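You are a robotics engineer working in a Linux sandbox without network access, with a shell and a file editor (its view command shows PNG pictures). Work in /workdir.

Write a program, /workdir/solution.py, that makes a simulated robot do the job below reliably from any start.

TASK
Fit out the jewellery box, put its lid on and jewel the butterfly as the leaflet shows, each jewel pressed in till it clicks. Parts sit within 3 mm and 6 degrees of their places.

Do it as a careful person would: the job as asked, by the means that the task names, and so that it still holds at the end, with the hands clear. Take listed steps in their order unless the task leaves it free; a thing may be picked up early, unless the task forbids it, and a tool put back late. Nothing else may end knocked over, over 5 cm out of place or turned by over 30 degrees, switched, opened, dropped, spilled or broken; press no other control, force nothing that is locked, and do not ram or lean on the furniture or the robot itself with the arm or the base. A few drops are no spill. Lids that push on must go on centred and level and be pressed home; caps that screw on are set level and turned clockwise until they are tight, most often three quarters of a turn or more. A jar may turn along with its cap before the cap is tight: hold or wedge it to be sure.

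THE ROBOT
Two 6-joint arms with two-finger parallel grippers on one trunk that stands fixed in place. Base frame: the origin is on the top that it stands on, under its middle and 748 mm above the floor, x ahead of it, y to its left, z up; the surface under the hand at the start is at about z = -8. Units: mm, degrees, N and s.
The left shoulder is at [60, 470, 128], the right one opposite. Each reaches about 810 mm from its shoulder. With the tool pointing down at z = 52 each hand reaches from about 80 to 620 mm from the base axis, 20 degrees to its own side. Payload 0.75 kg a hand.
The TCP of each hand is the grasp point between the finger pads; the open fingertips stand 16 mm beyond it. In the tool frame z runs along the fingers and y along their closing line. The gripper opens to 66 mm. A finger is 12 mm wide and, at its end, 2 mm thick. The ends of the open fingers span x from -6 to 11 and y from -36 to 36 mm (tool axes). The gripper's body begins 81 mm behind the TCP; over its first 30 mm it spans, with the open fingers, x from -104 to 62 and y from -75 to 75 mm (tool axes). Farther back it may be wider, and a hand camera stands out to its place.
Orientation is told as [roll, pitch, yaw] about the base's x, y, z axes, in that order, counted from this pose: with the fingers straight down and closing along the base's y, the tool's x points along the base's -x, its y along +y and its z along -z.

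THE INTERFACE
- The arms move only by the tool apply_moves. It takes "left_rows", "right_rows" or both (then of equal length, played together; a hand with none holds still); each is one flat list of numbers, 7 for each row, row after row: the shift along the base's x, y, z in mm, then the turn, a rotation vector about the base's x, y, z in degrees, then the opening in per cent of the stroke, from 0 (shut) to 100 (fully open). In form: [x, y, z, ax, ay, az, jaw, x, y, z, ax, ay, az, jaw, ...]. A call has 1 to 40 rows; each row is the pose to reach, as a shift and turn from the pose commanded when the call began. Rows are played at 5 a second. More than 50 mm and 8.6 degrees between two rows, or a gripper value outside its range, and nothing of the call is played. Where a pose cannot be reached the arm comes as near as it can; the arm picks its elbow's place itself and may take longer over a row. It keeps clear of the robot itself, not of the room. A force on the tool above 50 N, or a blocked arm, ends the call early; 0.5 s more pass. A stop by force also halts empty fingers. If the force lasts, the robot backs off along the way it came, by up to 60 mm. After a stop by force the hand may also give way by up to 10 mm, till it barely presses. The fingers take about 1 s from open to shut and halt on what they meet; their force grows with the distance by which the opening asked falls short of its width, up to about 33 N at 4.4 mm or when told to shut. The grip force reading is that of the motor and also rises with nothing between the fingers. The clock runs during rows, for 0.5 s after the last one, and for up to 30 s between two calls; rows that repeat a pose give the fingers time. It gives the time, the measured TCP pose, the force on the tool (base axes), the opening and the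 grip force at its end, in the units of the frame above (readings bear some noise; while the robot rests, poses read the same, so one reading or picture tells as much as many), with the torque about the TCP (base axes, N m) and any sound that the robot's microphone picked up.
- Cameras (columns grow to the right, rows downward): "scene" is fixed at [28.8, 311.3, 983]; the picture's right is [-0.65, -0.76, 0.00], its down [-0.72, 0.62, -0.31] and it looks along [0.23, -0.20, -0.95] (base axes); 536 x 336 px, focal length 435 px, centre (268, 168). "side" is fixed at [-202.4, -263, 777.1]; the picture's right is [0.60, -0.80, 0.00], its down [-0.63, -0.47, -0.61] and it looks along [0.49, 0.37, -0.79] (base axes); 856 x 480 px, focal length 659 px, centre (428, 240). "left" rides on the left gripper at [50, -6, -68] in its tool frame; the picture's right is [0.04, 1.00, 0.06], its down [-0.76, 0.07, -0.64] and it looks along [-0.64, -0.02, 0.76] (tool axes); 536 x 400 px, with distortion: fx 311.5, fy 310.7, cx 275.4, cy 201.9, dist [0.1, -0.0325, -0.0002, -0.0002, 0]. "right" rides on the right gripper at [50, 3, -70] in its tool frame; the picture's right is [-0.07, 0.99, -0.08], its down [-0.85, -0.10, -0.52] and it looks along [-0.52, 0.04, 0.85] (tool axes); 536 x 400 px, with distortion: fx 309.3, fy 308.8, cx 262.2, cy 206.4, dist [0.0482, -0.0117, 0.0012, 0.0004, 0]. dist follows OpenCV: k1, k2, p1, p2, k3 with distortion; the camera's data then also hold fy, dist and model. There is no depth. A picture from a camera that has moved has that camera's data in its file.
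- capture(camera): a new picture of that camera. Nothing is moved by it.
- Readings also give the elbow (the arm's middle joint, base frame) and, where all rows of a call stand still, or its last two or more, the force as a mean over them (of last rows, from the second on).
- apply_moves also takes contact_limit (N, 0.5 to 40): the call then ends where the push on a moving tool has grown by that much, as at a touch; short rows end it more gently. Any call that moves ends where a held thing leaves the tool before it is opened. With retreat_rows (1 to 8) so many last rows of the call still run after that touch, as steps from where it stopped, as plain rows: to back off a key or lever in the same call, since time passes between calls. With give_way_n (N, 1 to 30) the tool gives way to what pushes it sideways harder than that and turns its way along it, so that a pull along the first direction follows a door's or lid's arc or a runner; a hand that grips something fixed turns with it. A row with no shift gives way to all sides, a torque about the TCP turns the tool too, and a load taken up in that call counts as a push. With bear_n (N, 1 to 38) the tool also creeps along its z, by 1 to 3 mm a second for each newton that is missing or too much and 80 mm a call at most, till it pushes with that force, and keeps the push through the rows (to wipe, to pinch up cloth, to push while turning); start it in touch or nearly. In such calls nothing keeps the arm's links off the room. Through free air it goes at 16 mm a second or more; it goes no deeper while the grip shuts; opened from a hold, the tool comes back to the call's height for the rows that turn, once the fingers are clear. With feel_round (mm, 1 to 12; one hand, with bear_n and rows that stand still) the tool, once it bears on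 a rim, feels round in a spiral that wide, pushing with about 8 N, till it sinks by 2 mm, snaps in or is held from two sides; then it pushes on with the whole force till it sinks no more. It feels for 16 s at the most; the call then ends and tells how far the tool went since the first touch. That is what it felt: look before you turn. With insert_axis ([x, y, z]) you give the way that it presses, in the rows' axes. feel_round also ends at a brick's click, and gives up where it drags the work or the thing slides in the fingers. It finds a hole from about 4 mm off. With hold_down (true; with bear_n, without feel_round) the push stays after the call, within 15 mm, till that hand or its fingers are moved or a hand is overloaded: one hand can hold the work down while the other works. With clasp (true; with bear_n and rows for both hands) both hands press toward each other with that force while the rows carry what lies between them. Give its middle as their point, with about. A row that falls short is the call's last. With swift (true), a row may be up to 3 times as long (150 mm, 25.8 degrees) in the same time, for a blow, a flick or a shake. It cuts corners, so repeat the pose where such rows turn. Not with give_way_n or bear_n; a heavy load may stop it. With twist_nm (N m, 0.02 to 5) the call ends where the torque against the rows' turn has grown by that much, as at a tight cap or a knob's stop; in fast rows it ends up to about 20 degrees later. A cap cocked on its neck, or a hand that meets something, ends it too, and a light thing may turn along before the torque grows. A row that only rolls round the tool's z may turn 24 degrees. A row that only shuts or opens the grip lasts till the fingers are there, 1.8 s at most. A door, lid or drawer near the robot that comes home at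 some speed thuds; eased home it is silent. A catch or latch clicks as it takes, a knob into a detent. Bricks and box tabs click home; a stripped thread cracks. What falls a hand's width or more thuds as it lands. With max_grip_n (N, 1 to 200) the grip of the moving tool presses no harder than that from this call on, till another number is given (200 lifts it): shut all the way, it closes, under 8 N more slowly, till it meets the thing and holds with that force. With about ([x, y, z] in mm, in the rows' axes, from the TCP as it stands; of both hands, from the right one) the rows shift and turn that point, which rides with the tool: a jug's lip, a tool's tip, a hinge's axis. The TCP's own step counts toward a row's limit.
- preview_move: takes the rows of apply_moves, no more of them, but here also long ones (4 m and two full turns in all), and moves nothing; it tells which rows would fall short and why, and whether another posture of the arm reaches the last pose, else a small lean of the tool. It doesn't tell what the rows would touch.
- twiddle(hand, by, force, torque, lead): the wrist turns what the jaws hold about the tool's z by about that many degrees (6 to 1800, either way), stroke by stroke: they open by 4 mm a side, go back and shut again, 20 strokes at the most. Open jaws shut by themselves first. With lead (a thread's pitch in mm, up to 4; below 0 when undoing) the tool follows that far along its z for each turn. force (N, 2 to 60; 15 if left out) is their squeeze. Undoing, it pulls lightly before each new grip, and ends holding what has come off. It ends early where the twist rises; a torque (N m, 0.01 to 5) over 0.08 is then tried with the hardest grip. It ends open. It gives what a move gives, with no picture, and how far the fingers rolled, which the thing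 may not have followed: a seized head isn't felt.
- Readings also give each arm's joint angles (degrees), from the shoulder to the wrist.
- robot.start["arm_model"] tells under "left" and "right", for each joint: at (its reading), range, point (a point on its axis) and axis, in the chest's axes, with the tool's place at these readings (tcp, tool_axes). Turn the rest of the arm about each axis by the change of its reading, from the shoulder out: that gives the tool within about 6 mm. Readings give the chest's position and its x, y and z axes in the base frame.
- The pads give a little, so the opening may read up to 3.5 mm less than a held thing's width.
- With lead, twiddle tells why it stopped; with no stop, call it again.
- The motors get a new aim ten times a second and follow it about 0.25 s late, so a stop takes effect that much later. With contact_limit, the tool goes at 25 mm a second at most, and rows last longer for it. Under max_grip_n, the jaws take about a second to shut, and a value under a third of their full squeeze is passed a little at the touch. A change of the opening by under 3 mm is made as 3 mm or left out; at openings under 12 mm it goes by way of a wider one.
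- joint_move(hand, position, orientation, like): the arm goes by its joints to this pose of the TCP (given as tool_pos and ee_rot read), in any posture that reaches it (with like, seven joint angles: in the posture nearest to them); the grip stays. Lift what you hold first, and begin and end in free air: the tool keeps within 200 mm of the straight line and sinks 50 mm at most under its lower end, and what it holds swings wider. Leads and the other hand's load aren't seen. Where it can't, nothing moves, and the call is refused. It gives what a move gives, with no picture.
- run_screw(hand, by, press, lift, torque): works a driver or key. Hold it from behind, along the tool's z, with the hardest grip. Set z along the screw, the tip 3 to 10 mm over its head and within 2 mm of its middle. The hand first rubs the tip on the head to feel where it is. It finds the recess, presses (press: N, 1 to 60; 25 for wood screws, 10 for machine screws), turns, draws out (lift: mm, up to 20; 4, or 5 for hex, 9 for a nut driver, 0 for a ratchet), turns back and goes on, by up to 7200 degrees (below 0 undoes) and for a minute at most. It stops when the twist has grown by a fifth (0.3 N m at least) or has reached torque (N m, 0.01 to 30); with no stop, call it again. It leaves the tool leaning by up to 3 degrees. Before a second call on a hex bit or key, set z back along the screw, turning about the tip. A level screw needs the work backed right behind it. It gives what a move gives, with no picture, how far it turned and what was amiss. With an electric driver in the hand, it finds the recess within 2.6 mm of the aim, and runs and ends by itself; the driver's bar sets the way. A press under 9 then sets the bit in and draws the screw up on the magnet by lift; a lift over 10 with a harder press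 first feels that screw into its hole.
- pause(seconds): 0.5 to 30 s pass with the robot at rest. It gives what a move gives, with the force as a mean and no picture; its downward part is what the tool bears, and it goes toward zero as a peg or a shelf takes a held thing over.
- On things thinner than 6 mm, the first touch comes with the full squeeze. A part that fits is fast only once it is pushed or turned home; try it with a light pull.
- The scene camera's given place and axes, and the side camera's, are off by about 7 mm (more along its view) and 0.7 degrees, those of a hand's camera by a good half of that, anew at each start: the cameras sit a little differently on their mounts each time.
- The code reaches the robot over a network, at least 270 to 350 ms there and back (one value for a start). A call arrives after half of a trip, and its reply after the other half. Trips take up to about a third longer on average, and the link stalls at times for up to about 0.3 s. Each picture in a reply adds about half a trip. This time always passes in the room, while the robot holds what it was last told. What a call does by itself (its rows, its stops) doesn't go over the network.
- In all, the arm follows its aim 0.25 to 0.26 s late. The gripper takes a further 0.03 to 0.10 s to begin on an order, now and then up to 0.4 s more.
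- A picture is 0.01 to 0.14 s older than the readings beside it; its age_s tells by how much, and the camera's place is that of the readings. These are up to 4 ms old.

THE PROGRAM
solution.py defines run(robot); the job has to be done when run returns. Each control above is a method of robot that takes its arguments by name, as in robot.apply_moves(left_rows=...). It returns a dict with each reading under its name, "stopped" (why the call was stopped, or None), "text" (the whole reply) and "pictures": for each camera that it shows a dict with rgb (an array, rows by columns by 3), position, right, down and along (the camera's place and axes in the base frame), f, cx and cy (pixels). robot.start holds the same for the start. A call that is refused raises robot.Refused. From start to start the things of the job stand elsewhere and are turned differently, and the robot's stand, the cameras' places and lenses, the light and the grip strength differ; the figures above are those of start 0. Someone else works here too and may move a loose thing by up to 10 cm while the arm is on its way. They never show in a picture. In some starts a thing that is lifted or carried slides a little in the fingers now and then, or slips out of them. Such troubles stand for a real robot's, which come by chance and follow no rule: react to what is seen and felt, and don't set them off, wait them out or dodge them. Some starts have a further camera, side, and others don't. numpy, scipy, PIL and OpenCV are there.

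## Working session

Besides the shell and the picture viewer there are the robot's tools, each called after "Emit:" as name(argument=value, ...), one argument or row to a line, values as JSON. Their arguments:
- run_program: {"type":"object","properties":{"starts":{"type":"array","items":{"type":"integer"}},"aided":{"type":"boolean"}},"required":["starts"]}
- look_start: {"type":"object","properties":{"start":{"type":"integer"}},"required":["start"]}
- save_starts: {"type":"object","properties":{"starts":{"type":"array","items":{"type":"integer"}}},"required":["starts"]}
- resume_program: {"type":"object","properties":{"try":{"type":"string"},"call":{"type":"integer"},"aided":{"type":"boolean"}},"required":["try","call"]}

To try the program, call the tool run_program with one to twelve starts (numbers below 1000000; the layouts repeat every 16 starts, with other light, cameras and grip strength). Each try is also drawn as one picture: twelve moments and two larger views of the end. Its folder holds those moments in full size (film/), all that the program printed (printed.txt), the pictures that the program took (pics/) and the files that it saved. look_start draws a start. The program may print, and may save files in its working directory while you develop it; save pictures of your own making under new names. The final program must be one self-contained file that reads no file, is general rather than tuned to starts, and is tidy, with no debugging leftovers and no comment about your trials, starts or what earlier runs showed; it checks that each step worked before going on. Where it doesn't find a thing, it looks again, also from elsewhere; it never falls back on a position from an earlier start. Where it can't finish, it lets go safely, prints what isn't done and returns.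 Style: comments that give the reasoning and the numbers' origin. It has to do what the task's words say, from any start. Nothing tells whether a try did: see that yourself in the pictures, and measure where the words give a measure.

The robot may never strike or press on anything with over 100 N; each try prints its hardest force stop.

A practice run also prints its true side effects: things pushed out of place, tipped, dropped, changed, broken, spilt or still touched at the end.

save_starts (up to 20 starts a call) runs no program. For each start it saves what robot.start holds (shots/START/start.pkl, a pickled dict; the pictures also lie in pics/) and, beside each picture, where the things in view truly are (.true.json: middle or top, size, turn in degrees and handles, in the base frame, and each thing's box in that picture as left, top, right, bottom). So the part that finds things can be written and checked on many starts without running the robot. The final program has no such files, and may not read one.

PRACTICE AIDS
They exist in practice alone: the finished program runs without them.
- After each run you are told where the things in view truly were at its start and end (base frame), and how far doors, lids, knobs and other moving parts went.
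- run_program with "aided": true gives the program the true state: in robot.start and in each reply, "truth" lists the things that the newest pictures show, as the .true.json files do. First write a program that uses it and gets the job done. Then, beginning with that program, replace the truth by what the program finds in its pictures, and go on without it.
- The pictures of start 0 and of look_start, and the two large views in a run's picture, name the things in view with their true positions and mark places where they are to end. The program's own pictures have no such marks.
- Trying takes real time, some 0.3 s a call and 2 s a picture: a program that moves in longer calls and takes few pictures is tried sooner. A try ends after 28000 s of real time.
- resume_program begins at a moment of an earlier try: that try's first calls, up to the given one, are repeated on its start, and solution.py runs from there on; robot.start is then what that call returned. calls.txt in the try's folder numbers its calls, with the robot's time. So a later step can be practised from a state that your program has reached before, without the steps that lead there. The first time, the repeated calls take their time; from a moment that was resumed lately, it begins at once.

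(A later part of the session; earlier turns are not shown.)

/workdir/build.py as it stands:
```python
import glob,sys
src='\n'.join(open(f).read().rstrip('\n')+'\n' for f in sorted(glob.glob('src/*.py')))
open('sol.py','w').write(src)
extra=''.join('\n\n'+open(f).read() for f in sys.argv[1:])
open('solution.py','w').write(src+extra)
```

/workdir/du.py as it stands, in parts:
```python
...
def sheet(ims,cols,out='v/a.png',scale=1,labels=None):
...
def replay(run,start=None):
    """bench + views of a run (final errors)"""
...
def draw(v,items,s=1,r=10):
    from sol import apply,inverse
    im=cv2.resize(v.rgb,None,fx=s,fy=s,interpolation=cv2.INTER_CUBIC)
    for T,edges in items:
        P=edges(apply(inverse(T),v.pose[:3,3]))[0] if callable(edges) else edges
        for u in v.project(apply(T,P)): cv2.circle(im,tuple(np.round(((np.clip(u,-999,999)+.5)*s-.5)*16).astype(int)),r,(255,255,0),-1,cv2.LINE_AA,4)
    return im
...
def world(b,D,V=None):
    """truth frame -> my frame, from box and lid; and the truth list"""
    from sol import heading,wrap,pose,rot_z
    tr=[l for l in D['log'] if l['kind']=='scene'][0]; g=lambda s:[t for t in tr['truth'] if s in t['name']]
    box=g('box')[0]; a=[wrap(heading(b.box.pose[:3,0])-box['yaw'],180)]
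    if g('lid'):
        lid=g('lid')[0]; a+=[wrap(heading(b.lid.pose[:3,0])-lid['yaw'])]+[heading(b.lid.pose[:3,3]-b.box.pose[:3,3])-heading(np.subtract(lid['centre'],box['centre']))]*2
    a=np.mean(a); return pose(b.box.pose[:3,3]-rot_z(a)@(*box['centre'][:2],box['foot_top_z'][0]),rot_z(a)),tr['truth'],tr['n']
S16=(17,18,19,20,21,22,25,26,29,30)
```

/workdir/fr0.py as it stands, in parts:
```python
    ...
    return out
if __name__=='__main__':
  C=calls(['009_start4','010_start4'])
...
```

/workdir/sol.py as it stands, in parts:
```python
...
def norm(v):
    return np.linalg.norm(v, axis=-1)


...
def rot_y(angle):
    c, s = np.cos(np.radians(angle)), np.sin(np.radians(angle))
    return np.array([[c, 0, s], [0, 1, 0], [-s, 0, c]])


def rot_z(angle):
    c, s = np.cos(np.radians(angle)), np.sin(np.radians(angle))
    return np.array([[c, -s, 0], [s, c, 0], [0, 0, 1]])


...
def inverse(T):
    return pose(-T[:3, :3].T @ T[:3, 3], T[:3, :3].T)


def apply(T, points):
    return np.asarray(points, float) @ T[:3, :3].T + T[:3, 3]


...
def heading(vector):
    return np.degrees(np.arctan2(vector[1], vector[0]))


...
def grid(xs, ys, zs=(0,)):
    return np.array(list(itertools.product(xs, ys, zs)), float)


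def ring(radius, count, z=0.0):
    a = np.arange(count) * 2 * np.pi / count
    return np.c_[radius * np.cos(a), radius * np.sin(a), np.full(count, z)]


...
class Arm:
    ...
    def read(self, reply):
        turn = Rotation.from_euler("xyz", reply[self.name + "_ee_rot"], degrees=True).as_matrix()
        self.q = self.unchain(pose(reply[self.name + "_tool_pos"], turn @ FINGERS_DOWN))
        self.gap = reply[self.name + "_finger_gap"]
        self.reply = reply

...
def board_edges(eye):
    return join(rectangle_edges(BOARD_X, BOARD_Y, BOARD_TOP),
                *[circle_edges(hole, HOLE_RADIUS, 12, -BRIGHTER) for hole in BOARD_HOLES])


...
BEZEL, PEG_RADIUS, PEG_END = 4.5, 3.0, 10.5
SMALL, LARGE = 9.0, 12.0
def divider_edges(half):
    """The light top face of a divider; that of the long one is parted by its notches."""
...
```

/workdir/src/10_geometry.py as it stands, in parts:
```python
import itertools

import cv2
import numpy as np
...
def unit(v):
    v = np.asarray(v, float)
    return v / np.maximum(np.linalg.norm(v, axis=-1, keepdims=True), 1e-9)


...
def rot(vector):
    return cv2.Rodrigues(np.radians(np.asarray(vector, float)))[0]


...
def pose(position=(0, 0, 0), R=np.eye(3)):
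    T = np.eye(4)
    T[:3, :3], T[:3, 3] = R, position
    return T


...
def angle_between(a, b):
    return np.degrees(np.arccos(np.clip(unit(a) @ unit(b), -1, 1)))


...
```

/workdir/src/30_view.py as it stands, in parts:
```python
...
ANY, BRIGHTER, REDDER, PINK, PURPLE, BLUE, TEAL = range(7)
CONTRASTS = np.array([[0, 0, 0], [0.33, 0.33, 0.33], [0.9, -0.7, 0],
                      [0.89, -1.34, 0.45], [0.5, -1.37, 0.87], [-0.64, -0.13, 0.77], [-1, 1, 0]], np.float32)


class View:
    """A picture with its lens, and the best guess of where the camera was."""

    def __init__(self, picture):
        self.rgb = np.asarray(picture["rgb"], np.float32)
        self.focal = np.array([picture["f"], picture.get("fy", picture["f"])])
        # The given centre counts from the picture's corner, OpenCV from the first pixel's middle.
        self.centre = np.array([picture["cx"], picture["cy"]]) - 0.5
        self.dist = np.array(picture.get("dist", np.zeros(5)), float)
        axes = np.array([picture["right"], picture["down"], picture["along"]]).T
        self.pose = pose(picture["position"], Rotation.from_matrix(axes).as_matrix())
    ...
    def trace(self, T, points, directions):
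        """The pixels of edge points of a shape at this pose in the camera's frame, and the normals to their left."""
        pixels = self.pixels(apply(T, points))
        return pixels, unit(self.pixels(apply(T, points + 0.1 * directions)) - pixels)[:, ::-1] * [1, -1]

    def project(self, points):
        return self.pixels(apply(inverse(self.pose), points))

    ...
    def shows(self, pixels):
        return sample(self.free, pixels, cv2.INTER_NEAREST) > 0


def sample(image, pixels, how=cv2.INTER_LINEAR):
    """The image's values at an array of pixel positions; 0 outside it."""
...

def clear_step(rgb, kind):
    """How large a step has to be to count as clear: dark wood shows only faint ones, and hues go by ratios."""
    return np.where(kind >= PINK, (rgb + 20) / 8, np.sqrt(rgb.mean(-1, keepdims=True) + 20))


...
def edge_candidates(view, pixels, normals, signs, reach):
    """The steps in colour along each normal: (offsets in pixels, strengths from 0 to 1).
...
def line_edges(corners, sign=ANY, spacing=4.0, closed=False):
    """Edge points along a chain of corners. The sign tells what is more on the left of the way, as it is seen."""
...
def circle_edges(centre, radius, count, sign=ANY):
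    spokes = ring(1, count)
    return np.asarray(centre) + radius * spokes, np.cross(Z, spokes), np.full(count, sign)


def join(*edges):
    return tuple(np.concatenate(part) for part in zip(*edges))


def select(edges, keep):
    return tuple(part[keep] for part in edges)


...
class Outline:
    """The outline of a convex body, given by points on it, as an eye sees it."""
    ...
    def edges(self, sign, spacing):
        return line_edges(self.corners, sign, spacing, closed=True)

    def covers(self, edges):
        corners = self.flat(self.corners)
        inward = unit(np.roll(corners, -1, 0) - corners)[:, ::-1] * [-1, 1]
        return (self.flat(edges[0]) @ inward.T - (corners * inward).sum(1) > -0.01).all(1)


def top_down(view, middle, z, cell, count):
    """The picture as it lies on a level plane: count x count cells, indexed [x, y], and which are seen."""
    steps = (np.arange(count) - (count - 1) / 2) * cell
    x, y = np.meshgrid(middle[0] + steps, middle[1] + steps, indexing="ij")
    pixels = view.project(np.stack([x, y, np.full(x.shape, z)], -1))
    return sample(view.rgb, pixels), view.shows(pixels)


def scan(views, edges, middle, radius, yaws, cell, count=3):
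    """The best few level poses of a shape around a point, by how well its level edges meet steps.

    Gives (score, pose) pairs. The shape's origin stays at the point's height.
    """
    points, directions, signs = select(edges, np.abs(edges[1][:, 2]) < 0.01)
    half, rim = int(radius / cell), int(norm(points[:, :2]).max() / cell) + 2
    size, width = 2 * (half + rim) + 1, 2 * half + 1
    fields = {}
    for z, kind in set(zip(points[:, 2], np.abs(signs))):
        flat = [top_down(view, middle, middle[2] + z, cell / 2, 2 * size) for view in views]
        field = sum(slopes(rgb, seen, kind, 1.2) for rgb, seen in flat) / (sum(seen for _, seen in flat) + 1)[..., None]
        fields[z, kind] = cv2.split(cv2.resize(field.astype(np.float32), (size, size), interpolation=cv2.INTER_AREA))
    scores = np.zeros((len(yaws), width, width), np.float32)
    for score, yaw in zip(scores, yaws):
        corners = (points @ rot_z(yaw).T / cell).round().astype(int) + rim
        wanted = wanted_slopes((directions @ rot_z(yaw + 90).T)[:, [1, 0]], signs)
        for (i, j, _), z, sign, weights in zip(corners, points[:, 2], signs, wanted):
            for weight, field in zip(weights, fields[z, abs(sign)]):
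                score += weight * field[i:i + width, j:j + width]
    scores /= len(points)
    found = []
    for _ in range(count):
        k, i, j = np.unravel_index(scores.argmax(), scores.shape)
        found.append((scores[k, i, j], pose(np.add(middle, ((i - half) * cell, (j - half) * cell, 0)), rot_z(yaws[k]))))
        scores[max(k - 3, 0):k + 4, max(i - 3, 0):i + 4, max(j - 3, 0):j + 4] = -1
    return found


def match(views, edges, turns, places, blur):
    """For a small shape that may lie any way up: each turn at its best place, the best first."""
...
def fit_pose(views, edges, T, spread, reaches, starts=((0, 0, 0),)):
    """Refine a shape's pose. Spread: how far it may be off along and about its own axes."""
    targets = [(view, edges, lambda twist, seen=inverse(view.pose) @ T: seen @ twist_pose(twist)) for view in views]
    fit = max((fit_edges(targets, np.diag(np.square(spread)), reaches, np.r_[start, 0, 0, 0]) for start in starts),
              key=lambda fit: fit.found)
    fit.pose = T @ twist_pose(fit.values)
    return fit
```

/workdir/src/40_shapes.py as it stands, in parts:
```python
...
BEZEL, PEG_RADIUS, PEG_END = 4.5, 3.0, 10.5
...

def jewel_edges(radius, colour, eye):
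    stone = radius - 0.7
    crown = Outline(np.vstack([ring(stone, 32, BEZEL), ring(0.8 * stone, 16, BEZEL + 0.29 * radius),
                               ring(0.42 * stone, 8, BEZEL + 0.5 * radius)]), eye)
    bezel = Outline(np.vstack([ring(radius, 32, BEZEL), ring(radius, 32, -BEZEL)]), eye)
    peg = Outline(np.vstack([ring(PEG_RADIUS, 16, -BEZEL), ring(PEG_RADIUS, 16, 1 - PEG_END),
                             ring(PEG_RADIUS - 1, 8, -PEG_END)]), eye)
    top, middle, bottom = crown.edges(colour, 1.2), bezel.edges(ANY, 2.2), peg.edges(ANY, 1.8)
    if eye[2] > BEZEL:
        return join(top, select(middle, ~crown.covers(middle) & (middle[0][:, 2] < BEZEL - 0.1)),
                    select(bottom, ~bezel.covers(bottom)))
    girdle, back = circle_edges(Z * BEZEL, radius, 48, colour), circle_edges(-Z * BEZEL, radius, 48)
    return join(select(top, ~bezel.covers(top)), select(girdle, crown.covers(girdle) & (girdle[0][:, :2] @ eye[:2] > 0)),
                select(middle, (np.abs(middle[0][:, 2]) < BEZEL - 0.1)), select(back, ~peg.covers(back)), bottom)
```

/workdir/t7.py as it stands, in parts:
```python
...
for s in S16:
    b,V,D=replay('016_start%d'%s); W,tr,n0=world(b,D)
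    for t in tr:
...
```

View /workdir/v/a.png

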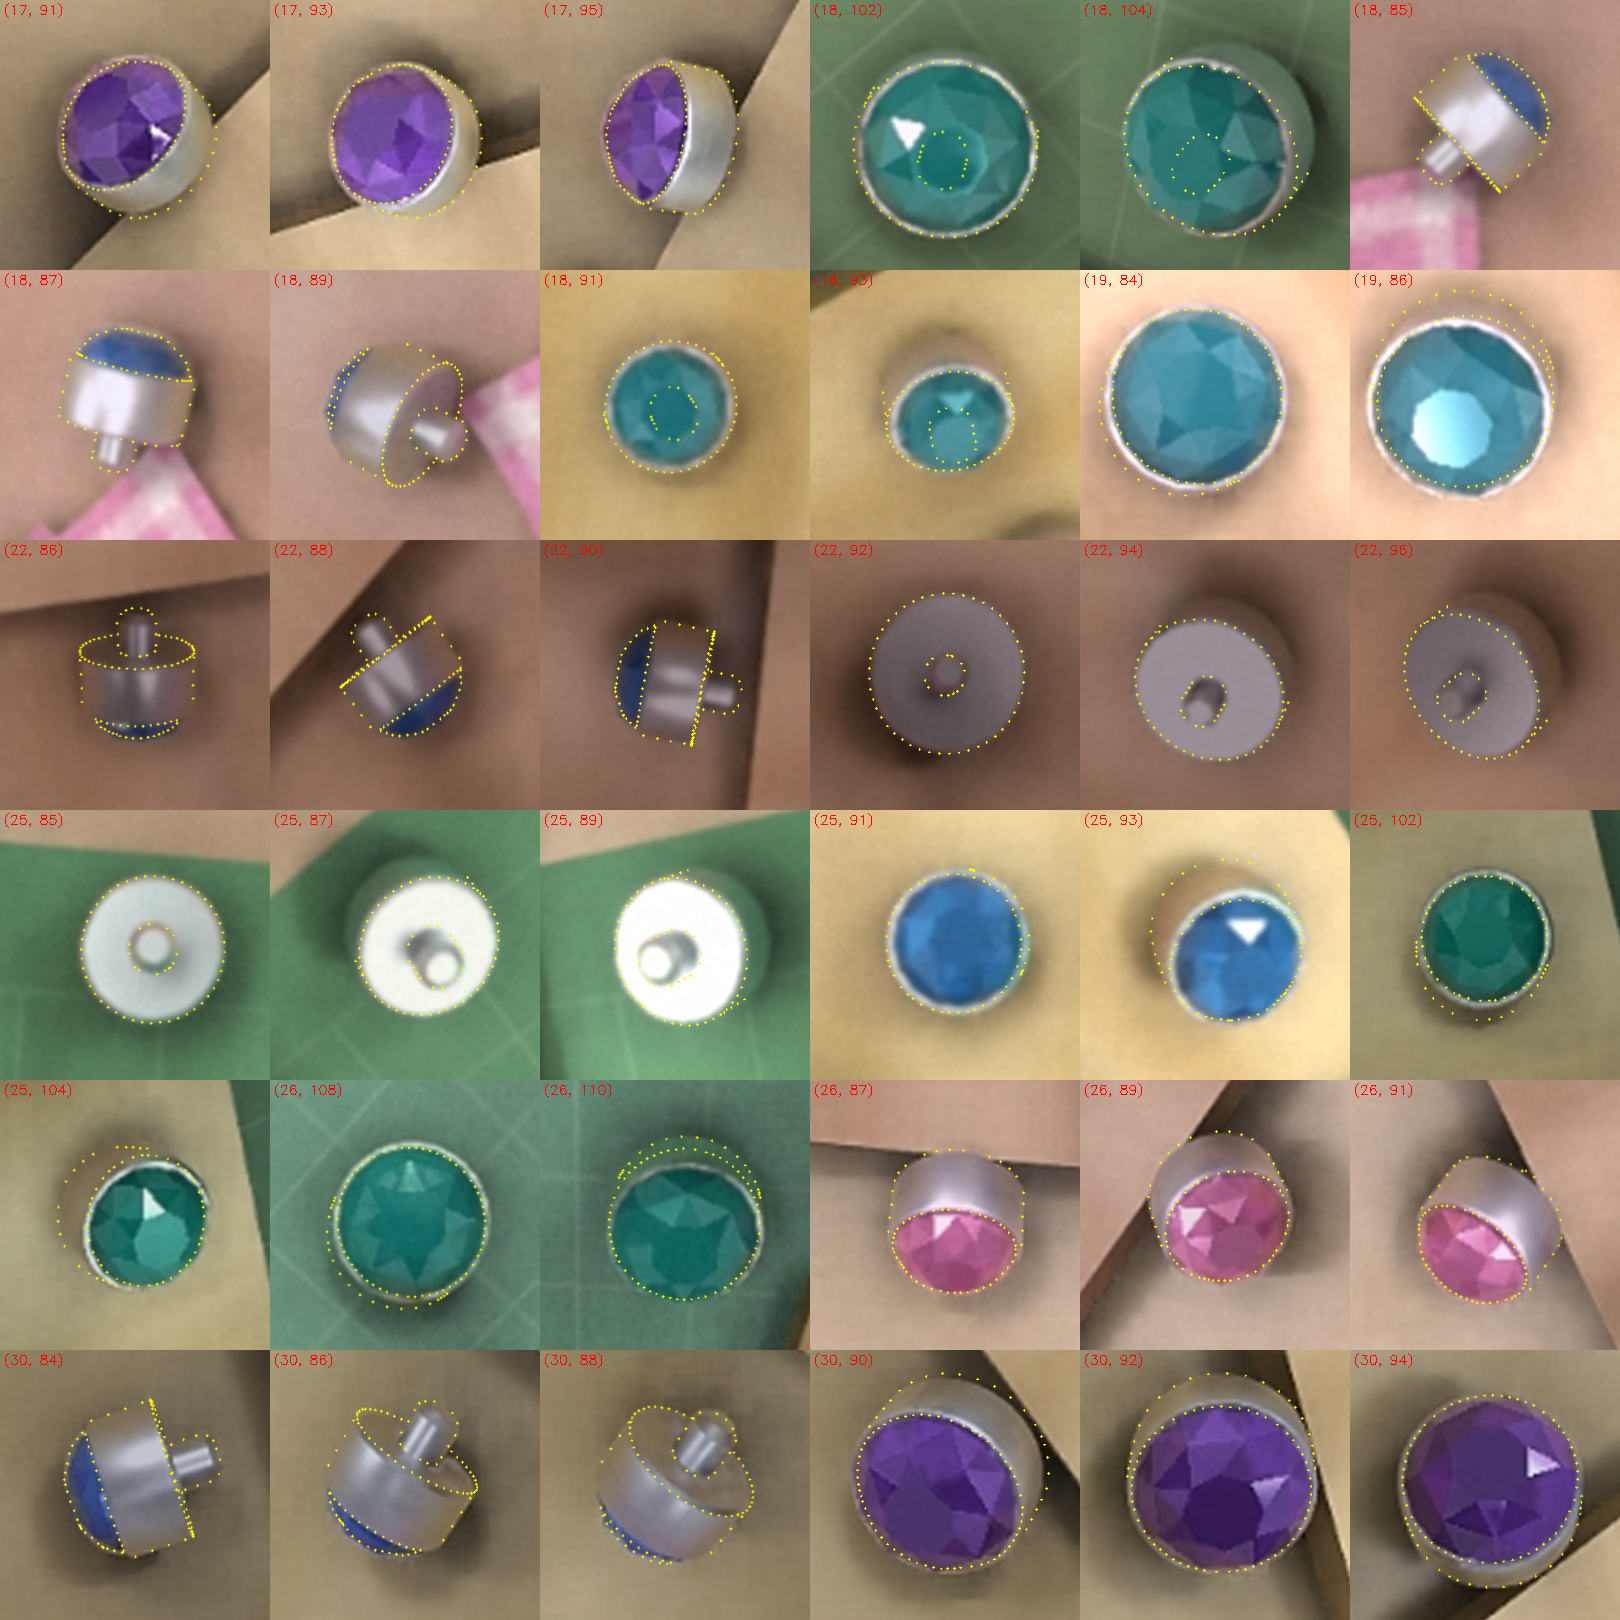

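```bash
cd /workdir && export OMP_NUM_THREADS=1 && cat > t8.py <<'E'
from du import *; from sol import *; import sys,time
from functools import partial
COL=dict(pink=PINK,purple=PURPLE,blue=BLUE,teal=TEAL)
def je(m,radius,colour,eye):
    stone = radius - m['rim']
    crown = Outline(np.vstack([ring(stone, 32, BEZEL),ring(stone, 32, BEZEL+m['gird']), ring(0.8 * stone, 16, BEZEL + m['h1'] * radius), ring(0.42 * stone, 8, BEZEL + m['h2'] * radius)]), eye)
    foot=radius*m['cone']; zb=-BEZEL+m['zb']
    bezel = Outline(np.vstack([ring(radius-m['top'], 32, BEZEL), ring(foot, 32, zb)]), eye)
    peg = Outline(np.vstack([ring(m['peg'], 16, zb), ring(m['peg'], 16, 1 - m['end']), ring(m['peg'] - 1, 8, -m['end'])]), eye)
    top, middle, bottom = crown.edges(colour, 1.2), bezel.edges(ANY, 2.2), peg.edges(ANY, 1.8)
    if eye[2] > BEZEL:
        return join(top, select(middle, ~Outline(ring(radius+1.5,16,BEZEL),eye).covers(middle)), select(bottom, ~bezel.covers(bottom)))
    girdle, back = circle_edges(Z * BEZEL, radius, 48, colour), circle_edges(Z * zb, foot, 48)
    return join(select(top, ~bezel.covers(top)), select(girdle, crown.covers(girdle) & (girdle[0][:, :2] @ eye[:2] > 0)),
                select(middle, (middle[0][:, 2] < BEZEL - 0.1)&(middle[0][:, 2] > zb + 0.1)), select(back, ~peg.covers(back)), bottom)
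m=dict(rim=.7,gird=0,h1=.29,h2=.5,cone=.95,zb=0,top=0,peg=3,end=10.5); st=dict(rim=.15,gird=.4,h1=.04,h2=.04,cone=.02,zb=.3,top=.2,peg=.2,end=.4)
C=[]
for s in S16:
    b,V,D=replay('016_start%d'%s); W,tr,n0=world(b,D)
    for t in tr:
        if t['name'].endswith('jewel'):
            p=apply(W,t['centre']); vs=[v for v in V.values() if v.n>n0+12 and norm(v.project(p)-(268,135))<32]
            if len(vs)<2: continue
            c=COL[t['name'].split()[1]]; R=SMALL if 'small' in t['name'] else LARGE; g=np.arange(-6,6.1,1.)
            T=match(vs,partial(je,m,R,c),[rot_z(y)@rot_y(t['tilt']) for y in range(0,360,10)],grid(g,g,range(8,18))+(*p[:2],b.table),.6)[0]
            C.append((vs,R,c,T,t['tilt']))
def score(m):
    tot=0
    for vs,R,c,T,tilt in C:
        e=partial(je,m,R,c); f=fit_pose(vs,e,T,(3,3,3,10 if 3<tilt<170 else .1,.1,.1),(3,2,2))
        for v in vs:
            A=inverse(v.pose)@f.pose; P,Dd,S=e(inverse(A)[:3,3]); u,n=v.trace(A,P,Dd); o,s=edge_candidates(v,u,n,S,2); tot+=(s*np.exp(-.5*(o/.7)**2)).max(1).mean()
    return tot
best=score(m)
for it in range(2):
    for k in m:
        for d in (1,-1):
            while True:
                m2={**m,k:m[k]+d*st[k]}; s=score(m2)
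                if s>best: best,m=s,m2
                else: break
    print(best,{k:round(v,2) for k,v in m.items()}); st={k:v/2 for k,v in st.items()}
E
python3 t8.py
```

```text
40.31842077702858 {'rim': 1.15, 'gird': 0.4, 'h1': 0.33, 'h2': 0.38, 'cone': 0.97, 'zb': 0, 'top': -0.2, 'peg': 3, 'end': 9.7}
40.54558575432005 {'rim': 1.15, 'gird': 0.2, 'h1': 0.33, 'h2': 0.38, 'cone': 0.97, 'zb': 0.15, 'top': -0.2, 'peg': 2.9, 'end': 9.9}
```

```bash
cd /workdir && export OMP_NUM_THREADS=1 && python3 - <<'E'
s=open('src/40_shapes.py').read()
s=s[:s.index('def jewel_edges')]+'''def jewel_edges(radius, colour, eye):
    stone, foot = radius - 1.1, 0.96 * radius
    crown = Outline(np.vstack([ring(stone, 32, BEZEL), ring(0.8 * stone, 16, BEZEL + 0.32 * radius),
                               ring(0.42 * stone, 8, BEZEL + 0.44 * radius)]), eye)
    bezel = Outline(np.vstack([ring(radius, 32, BEZEL), ring(foot, 32, -BEZEL)]), eye)
    peg = Outline(np.vstack([ring(PEG_RADIUS, 16, -BEZEL), ring(PEG_RADIUS, 16, 1.4 - PEG_END),
                             ring(PEG_RADIUS - 1, 8, 0.4 - PEG_END)]), eye)
    top, middle, bottom = crown.edges(colour, 1.2), bezel.edges(ANY, 2.2), peg.edges(ANY, 1.8)
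    if eye[2] > BEZEL:
        # Close to the bright rim, the bezel's own faint outline would be taken for it.
        by_rim = Outline(ring(radius + 1.5, 16, BEZEL), eye).covers(middle)
        return join(top, select(middle, ~by_rim), select(bottom, ~bezel.covers(bottom)))
    girdle = circle_edges(Z * BEZEL, radius, 48, colour)
    back = line_edges(ring(foot, 32, -BEZEL)[::-1], ANY, 1.4, closed=True)
    return join(select(top, ~bezel.covers(top)), select(girdle, crown.covers(girdle) & (girdle[0] @ (eye * [1, 1, 0]) > 0)),
                select(middle, np.abs(middle[0][:, 2]) < BEZEL - 0.1), select(back, ~peg.covers(back)), bottom)
'''
open('src/40_shapes.py','w').write(s)
s=open('src/30_view.py').read()
s=s.replace('''def clear_step(''','''def tint(rgb, colour):
    """From 0 to 1, how well pixels have a jewel's colour; for ANY, the grey of its metal."""
    light = np.log(rgb + 20)
    hue = light[..., 0] - light[..., 1] + 1j * (light[..., 2] - light[..., 1])
    if colour == ANY:
        return np.clip(1.2 - np.abs(hue - 0.02 - 0.05j) / 0.22, 0, 1)
    return np.clip((hue / HUES[colour]).real - 1.3 * np.abs((hue / HUES[colour]).imag), 0, 1)


def clear_step(''')
s=s.replace('''

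class View:''','''# The stones' hues as the cameras see them: log(red / green) + i log(blue / green).
HUES = {PINK: 0.52 + 0.26j, PURPLE: 0.35 + 0.6j, BLUE: -0.29 + 0.35j, TEAL: -0.75 + 0.02j}


class View:''',1).replace('np.float32)# The','np.float32)\n# The')
s=s.replace('''def scan(''','''def blobs(flat, colour, cell, largest):
    """A map of the spots of a colour, up to a width, that top-down pictures agree on."""
    def disc(width):
        return cv2.getStructuringElement(cv2.MORPH_ELLIPSE, (int(width / cell) | 1,) * 2)

    total = 0
    for rgb, seen in flat:
        # Closing fills in glints, the small opening wipes out lines, and the large one is the background.
        spots = cv2.morphologyEx(np.float32(tint(rgb, colour) * seen), cv2.MORPH_CLOSE, disc(6))
        behind = cv2.dilate(cv2.erode(np.where(seen, spots, 1), disc(largest)) * seen, disc(largest))
        total = total + (cv2.morphologyEx(spots, cv2.MORPH_OPEN, disc(10 if colour == ANY else 2)) - behind).clip(0)
    return cv2.GaussianBlur(total / (sum(seen for _, seen in flat) + 0.5), (0, 0), largest / 8 / cell)


def scan(''')
open('src/30_view.py','w').write(s)
E
python3 build.py; cat > t9.py <<'E'
from du import *; from sol import *; import sys,time
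ims=[];L=[]; N={PINK:'pink',PURPLE:'purple',BLUE:'blue',TEAL:'teal',ANY:'jewel'}
for s in S16:
    b,V,D=replay('016_start%d'%s); W,tr,n0=world(b,D); vs=[v for v in V.values() if v.n>n0][:6]
    c=np.mean([t['centre'] for t in tr if 'divider' in t['name']], 0) + (-45, -28, -10); t0=time.time()
    flat=[top_down(v,c,b.table+16,2,220) for v in vs]; J=[t for t in tr if t['name'].endswith('jewel')]; out=[]
    im=sum(r*k[...,None] for r,k in flat)/np.maximum(sum(k for _,k in flat),1)[...,None]; M=0
    for col,paint in zip((PINK,PURPLE,BLUE,TEAL,ANY),((1,.2,.5),(.6,0,1),(0,.3,1),(0,1,.7),(1,1,1))):
        m=blobs(flat,col,2,32); M=M+m[...,None]*paint*400
        for i,j in zip(*np.nonzero((m==cv2.dilate(m,np.ones((13,13))))&(m>.07))):
            p=c[:2]+(np.array([i,j])-109.5)*2; t=min(J,key=lambda t:norm(apply(W,t['centre'])[:2]-p)); d=norm(apply(W,t['centre'])[:2]-p)
            ok=d<12 and N[col] in t['name']; t['ok']=t.get('ok') or ok; out.append((m[i,j],'%s%.0f%s'%(N[col][:2],100*m[i,j],'(%d)'%d if ok else 'X')))
    print(s,' '.join(o for _,o in sorted(out,reverse=True)[:24]),'MISSED',[(t['name'],t['tilt']) for t in J if not t.get('ok')],'%.1f'%(time.time()-t0))
    ims+=[im,M]; L+=[s,'']
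sheet(ims,6,scale=1.4,labels=L)
E
python3 t9.py
```

```text
17 te84(1) pu84(0) te71(1) bl71(0) pu69(2) te67(1) bl64(2) pi61(0) je56X je55X je50X te49X je43X je42X je42X je40X je40X te40(2) je37(0) je36X je36X pi33X je31X pu30X MISSED [] 0.1
18 pu71(2) te63(1) te61(0) je59X pu57(2) je57X je53X je51X bl51(0) pi49(0) pi48(0) te47(0) je47(1) te46(0) je44X je40X je39X je38X je31X pi30X je29X je28X je27X je26X MISSED [] 0.1
19 pu68(1) pu68(3) pi62(3) pi57(4) je49X je49X te43(2) je40X je40X je40X bl40(4) je40X je40X je39X bl38(3) je37X pu37X je36X je35X je33X te33(4) je33X je32X te31(2) MISSED [] 0.1
20 te79(0) pu78(0) te76(1) pu74(1) pi66(0) bl64(1) bl64(0) te61(1) pi59(0) te58(1) je45X je42X je36X pu28X pu25X pu24X pu23X pi22X pi21X pu21X pu21X pi19X je18X pi17X MISSED [] 0.1
21 te74(0) pu64(1) te59(2) bl59(0) te58(4) pu56(3) pi54(0) bl53(2) pi47(0) te45(3) je26X pi25X pi22X pi22X pi21X pi21X pi21X pi21X pi21X je20X pu20X pu19X pu19X pi18X MISSED [] 0.1
22 pu83(3) te76(1) te70(1) pi70(1) je69(2) pi67(1) bl54(4) te53(1) te52(1) je46X je42X je41X pu41X je35(1) pi32X pi32X pi28X pi25X pu22X pi21X pi20X pu20X pi19X pi19X MISSED [] 0.1
25 te80(3) pu75(2) te73(2) pu70(4) pi68(2) te63(3) te59(1) je58(1) bl47(2) je45X je45X je41X pi39X bl38(4) je34X pu34X bl34X je32X je31X pu31X pu30X pi29X pu26X pu26X MISSED [] 0.1
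26 je79X pu69(2) pu67(2) pi56(3) bl55(1) pi54(0) te51(0) je45X te44(2) te42(2) je41X bl40(2) te38(1) je34X je34X pu33X pu33X je33X je32X je31X je29X je27X je27X je26X MISSED [] 0.1
29 te69(1) te68(1) pu60(1) pu59(3) bl53(1) bl52(0) te52(1) te49(1) je48X je46X pi46(1) pi45(1) pu44X je39X pi37X je35X pi26X pi25X pu25X pu24X pi22X pi22X pi22X pi21X MISSED [] 0.1
30 pu82(2) pu74(2) te72(2) te70(0) je66X bl66(0) pi66(2) je64(0) te62(1) je62X te61(2) pi58(1) je47X je41X je41X pi40X pu35X je35X je34X je32X je31X je28X bl28X je27X MISSED [] 0.1
```

View /workdir/v/a.png

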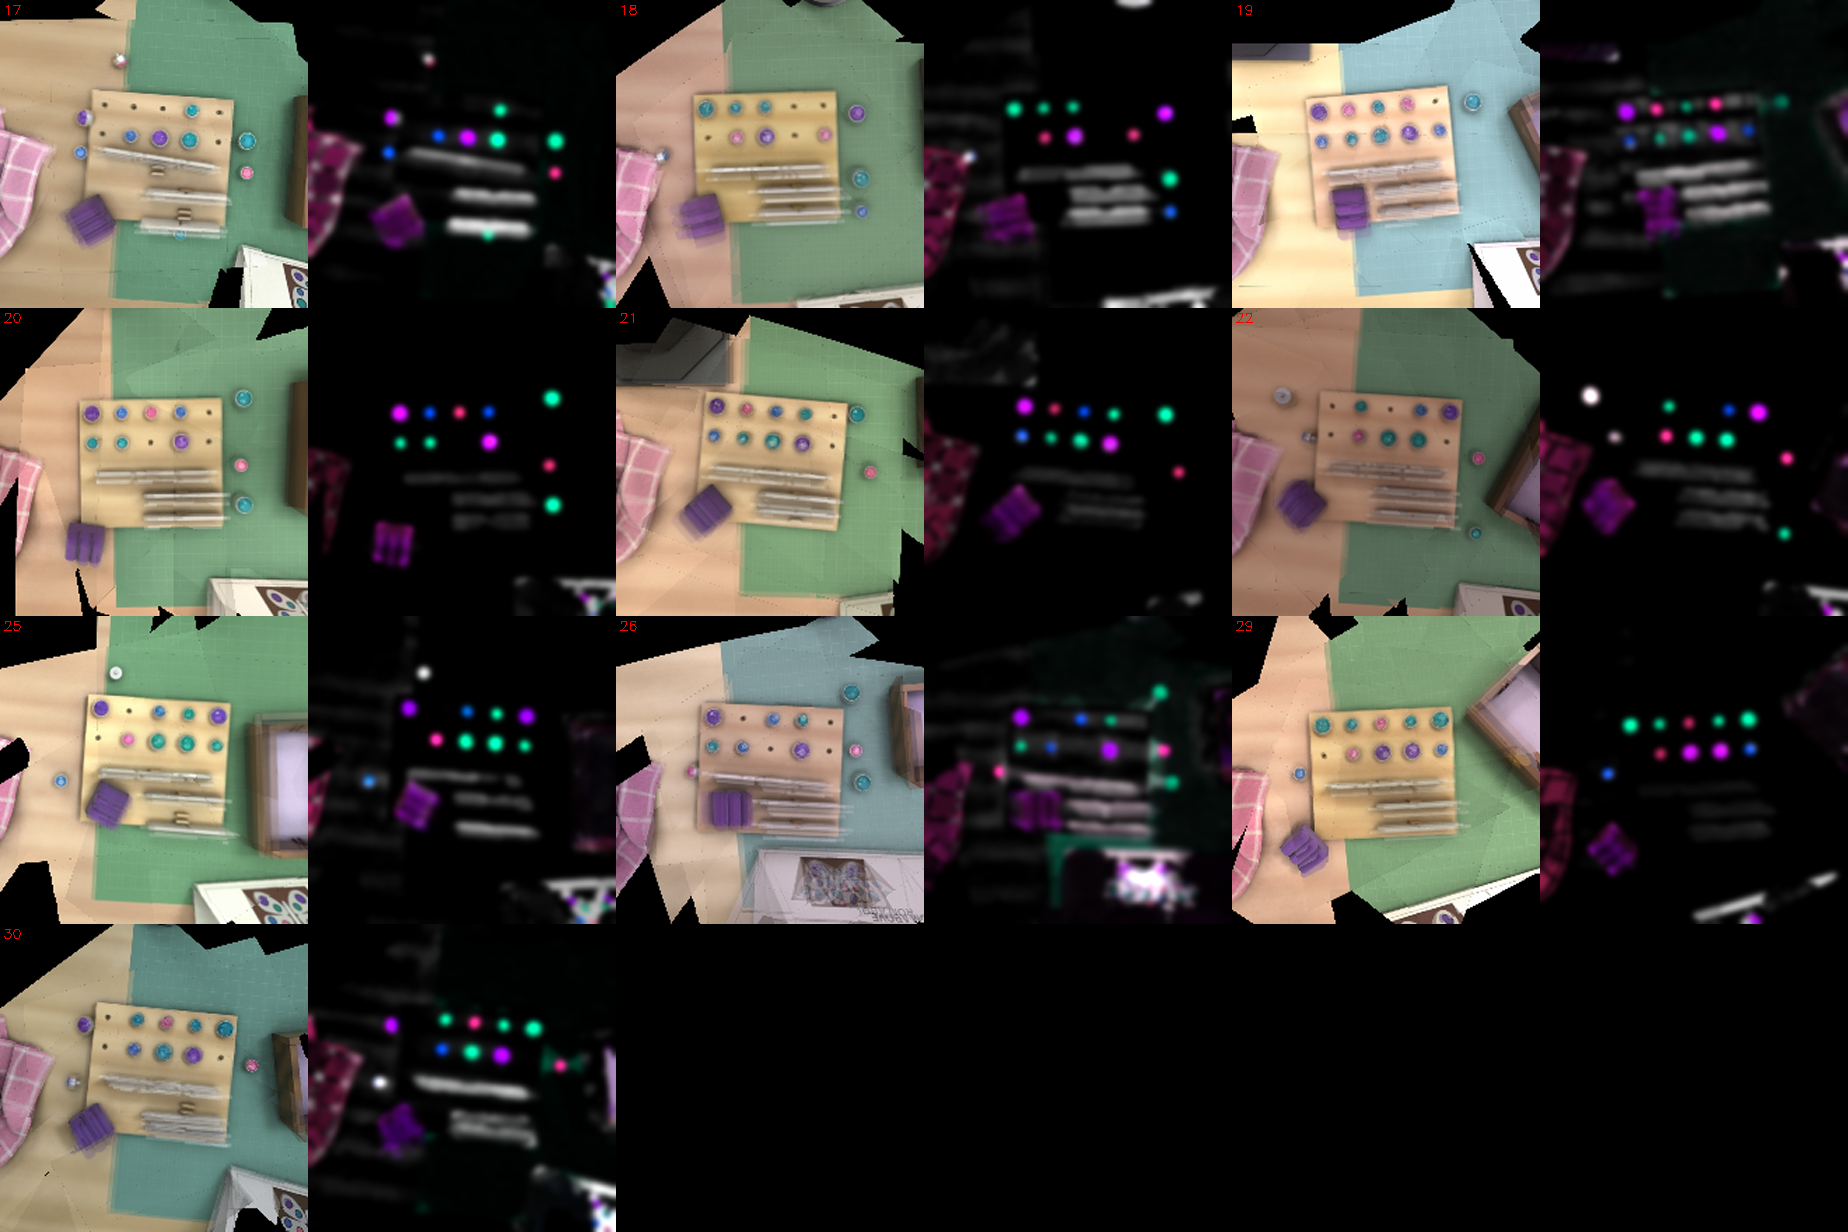

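```bash
cd /workdir && export OMP_NUM_THREADS=1 && python3 - <<'E'
s=open('src/30_view.py').read()
a=s.index('def blobs('); b=s.index('def scan(')
s=s[:a]+'''def spots(flat, places, colour, largest):
    """(strength, place) of the lone spots of a colour, up to a width, that top-down pictures agree on."""
    def disc(width):
        return cv2.getStructuringElement(cv2.MORPH_ELLIPSE, (int(width / cell) | 1,) * 2)

    cell, total = places[1, 0, 0] - places[0, 0, 0], 0
    for rgb, seen in flat:
        # Closing fills in glints and grooves, the small opening wipes out lines, the large one is the background.
        tinted = cv2.morphologyEx(np.float32(tint(rgb, colour) * seen), cv2.MORPH_CLOSE, disc(6))
        behind = cv2.dilate(cv2.erode(np.where(seen, tinted, 1), disc(largest)) * seen, disc(largest))
        total = total + (cv2.morphologyEx(tinted, cv2.MORPH_OPEN, disc(10 if colour == ANY else 2)) - behind).clip(0)
    mean = cv2.GaussianBlur(np.float32(total / (sum(seen for _, seen in flat) + 0.5)), (0, 0), largest / 8 / cell)
    peaks = np.argwhere((mean == cv2.dilate(mean, disc(0.8 * largest))) & (mean > 0.06))
    around = sample(mean, peaks[:, None, ::-1] + ring(0.62 * largest / cell, 24)[:, :2])
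    return [(mean[i, j] - np.sort(rim)[-2], places[i, j]) for (i, j), rim in zip(peaks, around)]


'''+s[b:]
a=s.index('def top_down('); b=s.index('def spots(')
s=s[:a]+'''def level_grid(middle, cell, count):
    steps = (np.arange(count) - (count - 1) / 2) * cell
    return np.stack(np.broadcast_arrays(steps[:, None], steps, 0), -1) + middle


def top_down(view, places):
    """The picture as it lies on a grid of places, and which of them are seen."""
    pixels = view.project(places)
    return sample(view.rgb, pixels), view.shows(pixels)


'''+s[b:]
s=s.replace('top_down(view, middle, middle[2] + z, cell / 2, 2 * size)','top_down(view, level_grid(middle + Z * z, cell / 2, 2 * size))')
open('src/30_view.py','w').write(s)
s=open('src/10_geometry.py').read().replace('import itertools\n','import itertools\nfrom functools import partial\n')
s+='''

def tilt(T):
    return angle_between(T[:3, 2], Z)


def level(T):
    """The pose, set upright by the shortest turn."""
    return pose(T[:3, 3], rot(unit(np.cross(T[:3, 2] + 1e-6 * X, Z)) * tilt(T)) @ T[:3, :3])
'''
open('src/10_geometry.py','w').write(s.replace('\n\n\n\n\n','\n\n\n'))
E
python3 build.py; cat > t10.py <<'E'
from du import *; from sol import *; import sys,time
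N={PINK:'pink',PURPLE:'purple',BLUE:'blue',TEAL:'teal',ANY:'jewel'}
KINDS=[(SMALL,PINK),(SMALL,TEAL),(SMALL,BLUE),(LARGE,TEAL),(LARGE,PURPLE)]
TURNS=[rot_z(y)@rot_y(t) for t in (38,65,93) for y in range(0,360,20)]
def true_colours(views,edges,T,colour):
    good=[]
    for view in views:
        seen=inverse(view.pose)@T; points,directions,signs=edges(inverse(seen)[:3,3]); pixels,normals=view.trace(seen,points,directions)
        pixels=pixels+normals*np.where(signs==ANY,2.0,1.2)[:,None]*view.focal[0]/seen[2,3]; rgb=sample(view.rgb,pixels)
        most=np.max([tint(rgb,c) for c in HUES],0)
        good+=list(np.where(signs==ANY,most<.4,(tint(rgb,colour)>.3))[view.shows(pixels)])
    return np.mean(good+[0])
def recognise(vs,p,kinds):
    out=[]; g=np.arange(-7.5,8,1.5); places=grid(g,g,(-7,-5,-3,-.5))+p
    for r,c in kinds:
        e=partial(jewel_edges,r,c)
        for T in match(vs,e,TURNS,places,.6)[:2]+match(vs,e,[np.eye(3),rot_y(180)],places,.6):
            t=10 if 5<tilt(T)<175 else .1
            f=fit_pose(vs,e,T,(3,3,3,t,t,.1),(4,3,2,2)); f.kind=r,c; f.col=true_colours(vs,e,f.pose,c); f.q=f.share*f.col; out.append(f)
    return sorted(out,key=lambda f:-f.q)
if __name__=='__main__':
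  for s in S16[int(sys.argv[1])::2]:
    b,V,D=replay('016_start%d'%s); W,tr,n0=world(b,D); vs=[v for v in V.values() if v.n>n0][:6]
    c=np.mean([t['centre'] for t in tr if 'divider' in t['name']], 0) + (-45, -28, -10); t0=time.time()
    places=level_grid((*c[:2],b.table+16),2,220); flat=[top_down(v,places) for v in vs]; J=[t for t in tr if t['name'].endswith('jewel')]
    C=sorted([(k*(.7 if col==ANY else 1),p,col) for col in N for k,p in spots(flat,places,col,32)],key=lambda c:-c[0]); out=[]; used=[]
    for k,p,col in C:
        if any(norm(p-u)<15 for u in used) or len(used)>=13: continue
        used.append(p)
        ws=sorted([v for v in vs if v.shows(v.project(p+ring(10,6))).all()],key=lambda v:norm(v.pose[:3,3]-p))[:4]
        if not ws: continue
        F=recognise(ws,p,[kk for kk in KINDS if col in (ANY,kk[1])]); f=F[0]
        t=min(J,key=lambda t:norm((apply(W,t['centre'])-p)[:2])); ok=norm((apply(W,t['centre'])-p)[:2])<12
        right=ok and N[f.kind[1]] in t['name'] and (f.kind[0]==SMALL)==('small' in t['name']) and abs(tilt(f.pose)-t['tilt'])<12
        out.append('%.0f:%.0f/%.0f'%(100*k,100*f.share,100*f.col)+(('' if t['tilt']<3 else '[%d]'%t['tilt']) if right else '[%s %d as %s %.0f, n%d]'%(t['name'],t['tilt'],f.kind,tilt(f.pose),len(ws)) if ok else 'X'))
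    print(s,' '.join(out),'%.1f'%(time.time()-t0))
E
python3 t10.py 0 > v/o0 & python3 t10.py 1; wait; cat v/o0
```

```text
18 70:77/98 61:81/98 60:73/82[large teal jewel 0 as (12.0, 6) 27, n2] 54:71/91 51:92/100 49:83/100 48:75/96[small pink jewel 0 as (9.0, 3) 16, n3] 47:64/83[small teal jewel 0 as (9.0, 6) 20, n4] 46:69/81[small teal jewel 0 as (9.0, 6) 18, n4] 28:81/65[93] 18:41/84X 15:64/67X 12:37/99X 14.7
20 78:86/98 78:79/99 75:83/99 73:96/99 65:91/99 64:93/98 64:91/98 61:76/99[small teal jewel 0 as (9.0, 6) 29, n3] 59:98/100 58:100/98 28:53/69X 21:62/60X 13:56/78X 8.1
22 82:75/100 75:58/91[large teal jewel 0 as (9.0, 6) 0, n4] 70:92/100 70:65/73[large teal jewel 0 as (12.0, 6) 19, n4] 67:97/99 54:85/76[small blue jewel 0 as (9.0, 5) 17, n3] 53:67/75[small teal jewel 0 as (9.0, 6) 21, n4] 52:84/99 46:98/99[large purple jewel 180 as (12.0, 6) 180, n2] 40:48/75X 24:66/99[small blue jewel 93 as (9.0, 3) 180, n4] 18:46/85X 16:39/83X 13.0
26 68:97/99 65:99/100 55:95/99[44] 55:89/92 54:99/99 45:98/100 42:89/93 40:76/92[small blue jewel 0 as (9.0, 5) 17, n2] 38:100/98 37:98/98 28:59/73X 27:56/69X 12:54/74X 7.9
30 80:98/100 73:99/99[33] 70:100/98[large teal jewel 0 as (12.0, 6) 26, n1] 68:93/100 66:96/100 65:100/99 59:97/99 58:96/99 58:100/98 40:83/76[93] 35:76/79X 29:39/90X 22:69/67X 9.9
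17 83:97/100 83:97/100 71:97/99 69:99/99 69:88/96[38] 67:100/99 64:97/99 61:100/99 47:68/84X 39:56/94[small teal jewel 0 as (9.0, 6) 61, n4] 30:55/77X 27:73/67X 23:95/93[93] 9.9
19 67:69/99[large purple jewel 0 as (12.0, 4) 26, n2] 66:76/99[large purple jewel 0 as (12.0, 4) 30, n2] 62:64/94[small pink jewel 0 as (9.0, 3) 20, n3] 57:84/99[small pink jewel 0 as (9.0, 3) 16, n2] 42:100/86[large teal jewel 0 as (12.0, 6) 17, n1] 40:71/61 38:78/57[small blue jewel 0 as (9.0, 5) 180, n3] 34:56/71X 33:80/87[small teal jewel 0 as (9.0, 6) 25, n2] 31:78/86[small teal jewel 0 as (9.0, 6) 180, n1] 21:80/81 16:60/98X 5.5
21 74:84/98 63:89/99 59:74/94[small teal jewel 0 as (9.0, 6) 16, n3] 59:88/99[small blue jewel 0 as (9.0, 5) 22, n2] 56:62/84[large teal jewel 0 as (12.0, 6) 48, n3] 54:95/99 54:77/91 53:87/93 47:100/98[small pink jewel 0 as (9.0, 3) 33, n1] 45:68/84 16:50/99X 15:57/88X 14:59/92X 6.9
25 78:67/88[large teal jewel 0 as (12.0, 6) 18, n2] 74:71/97 73:56/84[large teal jewel 0 as (12.0, 6) 33, n3] 69:100/98 67:80/99 63:76/93[small teal jewel 0 as (9.0, 6) 21, n3] 59:74/97[small teal jewel 0 as (9.0, 6) 23, n3] 47:85/97[small blue jewel 0 as (9.0, 5) 13, n3] 39:100/99[180] 38:75/99[small blue jewel 0 as (9.0, 5) 24, n2] 34:50/71X 33:54/67X 31:68/73X 8.1
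29 68:96/84 67:98/97 59:97/99 57:97/98 53:97/97 52:100/93 52:97/99 49:97/98 46:99/99 45:94/98 41:75/79X 8.3
```

```bash
cd /workdir && export OMP_NUM_THREADS=1 && cat > t11.py <<'E'
from du import *; from sol import *; import sys,time
ims=[];L=[]
for s in S16:
    b,V,D=replay('016_start%d'%s); W,tr,n0=world(b,D); vs=[v for v in V.values() if v.n>n0][:6]
    c=np.mean([t['centre'] for t in tr if 'divider' in t['name']], 0) + (-45, -28, -10); t0=time.time(); c[2]=b.table
    F=scan(vs,board_edges(0),c,130,np.arange(0,360,3),3)
    f=fit_pose(vs,board_edges,F[0][1],(4,4,1,.1,.1,3),(8,5,3,2)); print(s,'board',np.round([k for k,_ in F],2),f.pose[:3,3],heading(f.pose[:3,0]).round(1),'%.2f'%f.share,'%.1fs'%(time.time()-t0)); items=[(f.pose,board_edges)]
    for half in (80.5,55.5):
        t0=time.time(); e=divider_edges(half)
        F=scan(vs,e,c+Z*25,200,np.arange(0,180,2),2,count=3 if half>70 else 8); o=[]
        for k,T in F:
            f=fit_pose(vs,lambda eye:e,T,(4,3,2,.1,.5,2),(6,4,2,2)); t=min([t for t in tr if 'divider' in t['name']],key=lambda t:norm(apply(W,t['centre'])-f.pose[:3,3])); d=norm(apply(W,t['centre'])-f.pose[:3,3])
            o.append('%.2f/%.2f %s%.1f'%(k,f.share,t['name'][0],d))
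        print('   ',half,' | '.join(o),'%.1fs'%(time.time()-t0))
    ims.append(draw(vs[3],items))
sheet(ims,4,scale=.8)
E
python3 t11.py
```

```text
17 board [0.3  0.25 0.2 ] [315.37 -84.54  -2.78] -94.1 0.80 0.6s
    80.5 0.43/0.87 l0.5 | 0.29/0.65 l9.3 | 0.29/0.65 s29.6 0.6s
    55.5 0.51/0.98 s0.4 | 0.47/1.00 s0.6 | 0.45/0.80 l28.4 | 0.39/0.75 l12.0 | 0.39/0.81 l25.2 | 0.38/0.83 s8.2 | 0.38/0.74 l1.3 | 0.38/0.74 l11.2 0.5s
18 board [0.31 0.25 0.19] [281.34 -89.31  -2.56] -88.1 0.70 0.6s
    80.5 0.42/0.84 l0.5 | 0.28/0.58 s29.8 | 0.28/0.52 s16.9 0.5s
    55.5 0.51/0.88 s1.0 | 0.51/0.90 s1.2 | 0.42/0.75 s6.1 | 0.41/0.74 s5.5 | 0.40/0.77 s5.9 | 0.40/0.79 l25.0 | 0.40/0.76 s5.0 | 0.38/0.71 l29.1 0.5s
19 board [0.28 0.24 0.18] [ 309.17 -258.25   -3.34] -84.5 0.47 0.6s
    80.5 0.37/0.52 l3.5 | 0.24/0.39 l22.8 | 0.24/0.40 l20.0 0.5s
    55.5 0.42/0.58 s3.1 | 0.34/0.57 s4.9 | 0.33/0.49 s15.5 | 0.32/0.53 l26.5 | 0.32/0.49 l3.7 | 0.32/0.50 s27.9 | 0.31/0.55 l25.3 | 0.31/0.52 s14.9 0.5s
20 board [0.34 0.29 0.2 ] [297.46  45.96  -6.12] -89.2 0.72 0.6s
    80.5 0.43/0.93 l1.1 | 0.30/0.64 l7.1 | 0.30/0.59 l18.9 0.5s
    55.5 0.49/0.97 s1.1 | 0.44/0.85 l28.6 | 0.44/0.98 s1.1 | 0.40/0.77 l18.6 | 0.40/0.75 l10.7 | 0.39/0.76 l1.3 | 0.38/0.74 l6.8 | 0.38/0.78 s29.1 0.5s
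21 board [0.3  0.23 0.18] [ 278.28 -299.96   -6.29] -95.1 0.67 0.6s
    80.5 0.42/0.88 l2.1 | 0.29/0.66 l23.0 | 0.29/0.57 l54.2 0.5s
    55.5 0.44/0.93 s1.6 | 0.40/0.93 s2.1 | 0.39/0.85 l24.7 | 0.38/0.78 l2.4 | 0.37/0.85 l24.7 | 0.36/0.81 s6.8 | 0.36/0.85 s5.0 | 0.36/0.73 s13.5 0.5s
22 board [0.31 0.24 0.17] [291.63 -75.9   -4.67] -93.7 0.76 0.6s
    80.5 0.42/0.95 l1.4 | 0.27/0.65 s32.7 | 0.27/0.52 l54.0 0.5s
    55.5 0.41/0.99 s1.8 | 0.41/1.00 s1.6 | 0.38/0.90 l25.1 | 0.37/0.85 l29.5 | 0.35/0.82 s4.7 | 0.35/0.76 l5.8 | 0.34/0.77 l11.8 | 0.34/0.76 l1.8 0.4s
25 board [0.31 0.27 0.22] [312.64 -56.44  -7.14] -93.9 0.59 0.6s
    80.5 0.39/0.87 l1.7 | 0.26/0.64 l58.4 | 0.25/0.56 l26.2 0.5s
    55.5 0.44/0.91 s1.2 | 0.40/0.97 s1.7 | 0.37/0.72 s12.1 | 0.36/0.73 s7.5 | 0.36/0.86 l30.1 | 0.35/0.82 l30.0 | 0.33/0.72 s15.2 | 0.33/0.71 s17.4 0.4s
26 board [0.32 0.27 0.22] [280.44 -85.62  -0.38] -92.4 0.79 0.6s
    80.5 0.43/0.92 l2.9 | 0.28/0.64 l21.4 | 0.28/0.64 l55.7 0.5s
    55.5 0.50/0.99 s2.8 | 0.48/1.00 s3.0 | 0.41/0.85 s5.4 | 0.38/0.92 l26.6 | 0.38/0.88 s4.6 | 0.38/0.80 s13.9 | 0.37/0.83 l2.9 | 0.37/0.86 l23.1 0.5s
29 board [0.31 0.28 0.21] [330.87 -88.76  -5.25] -87.2 0.71 0.6s
    80.5 0.39/0.90 l1.4 | 0.27/0.64 l58.0 | 0.27/0.64 s31.9 0.5s
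    55.5 0.41/0.99 s1.4 | 0.40/0.89 l29.9 | 0.39/1.00 s1.2 | 0.37/0.80 s8.3 | 0.37/0.86 l12.9 | 0.36/0.93 l24.8 | 0.36/0.83 s6.0 | 0.36/0.85 l19.4 0.4s
30 board [0.31 0.24 0.19] [273.5  -17.89  -1.38] -95.7 0.70 0.6s
    80.5 0.40/0.91 l1.8 | 0.28/0.67 l9.1 | 0.27/0.65 l12.4 0.5s
    55.5 0.46/0.99 s2.1 | 0.45/0.99 s1.8 | 0.39/0.87 l30.1 | 0.37/0.84 s8.5 | 0.37/0.84 s4.6 | 0.37/0.86 l29.2 | 0.35/0.79 l10.8 | 0.35/0.80 l11.0 0.5s
```

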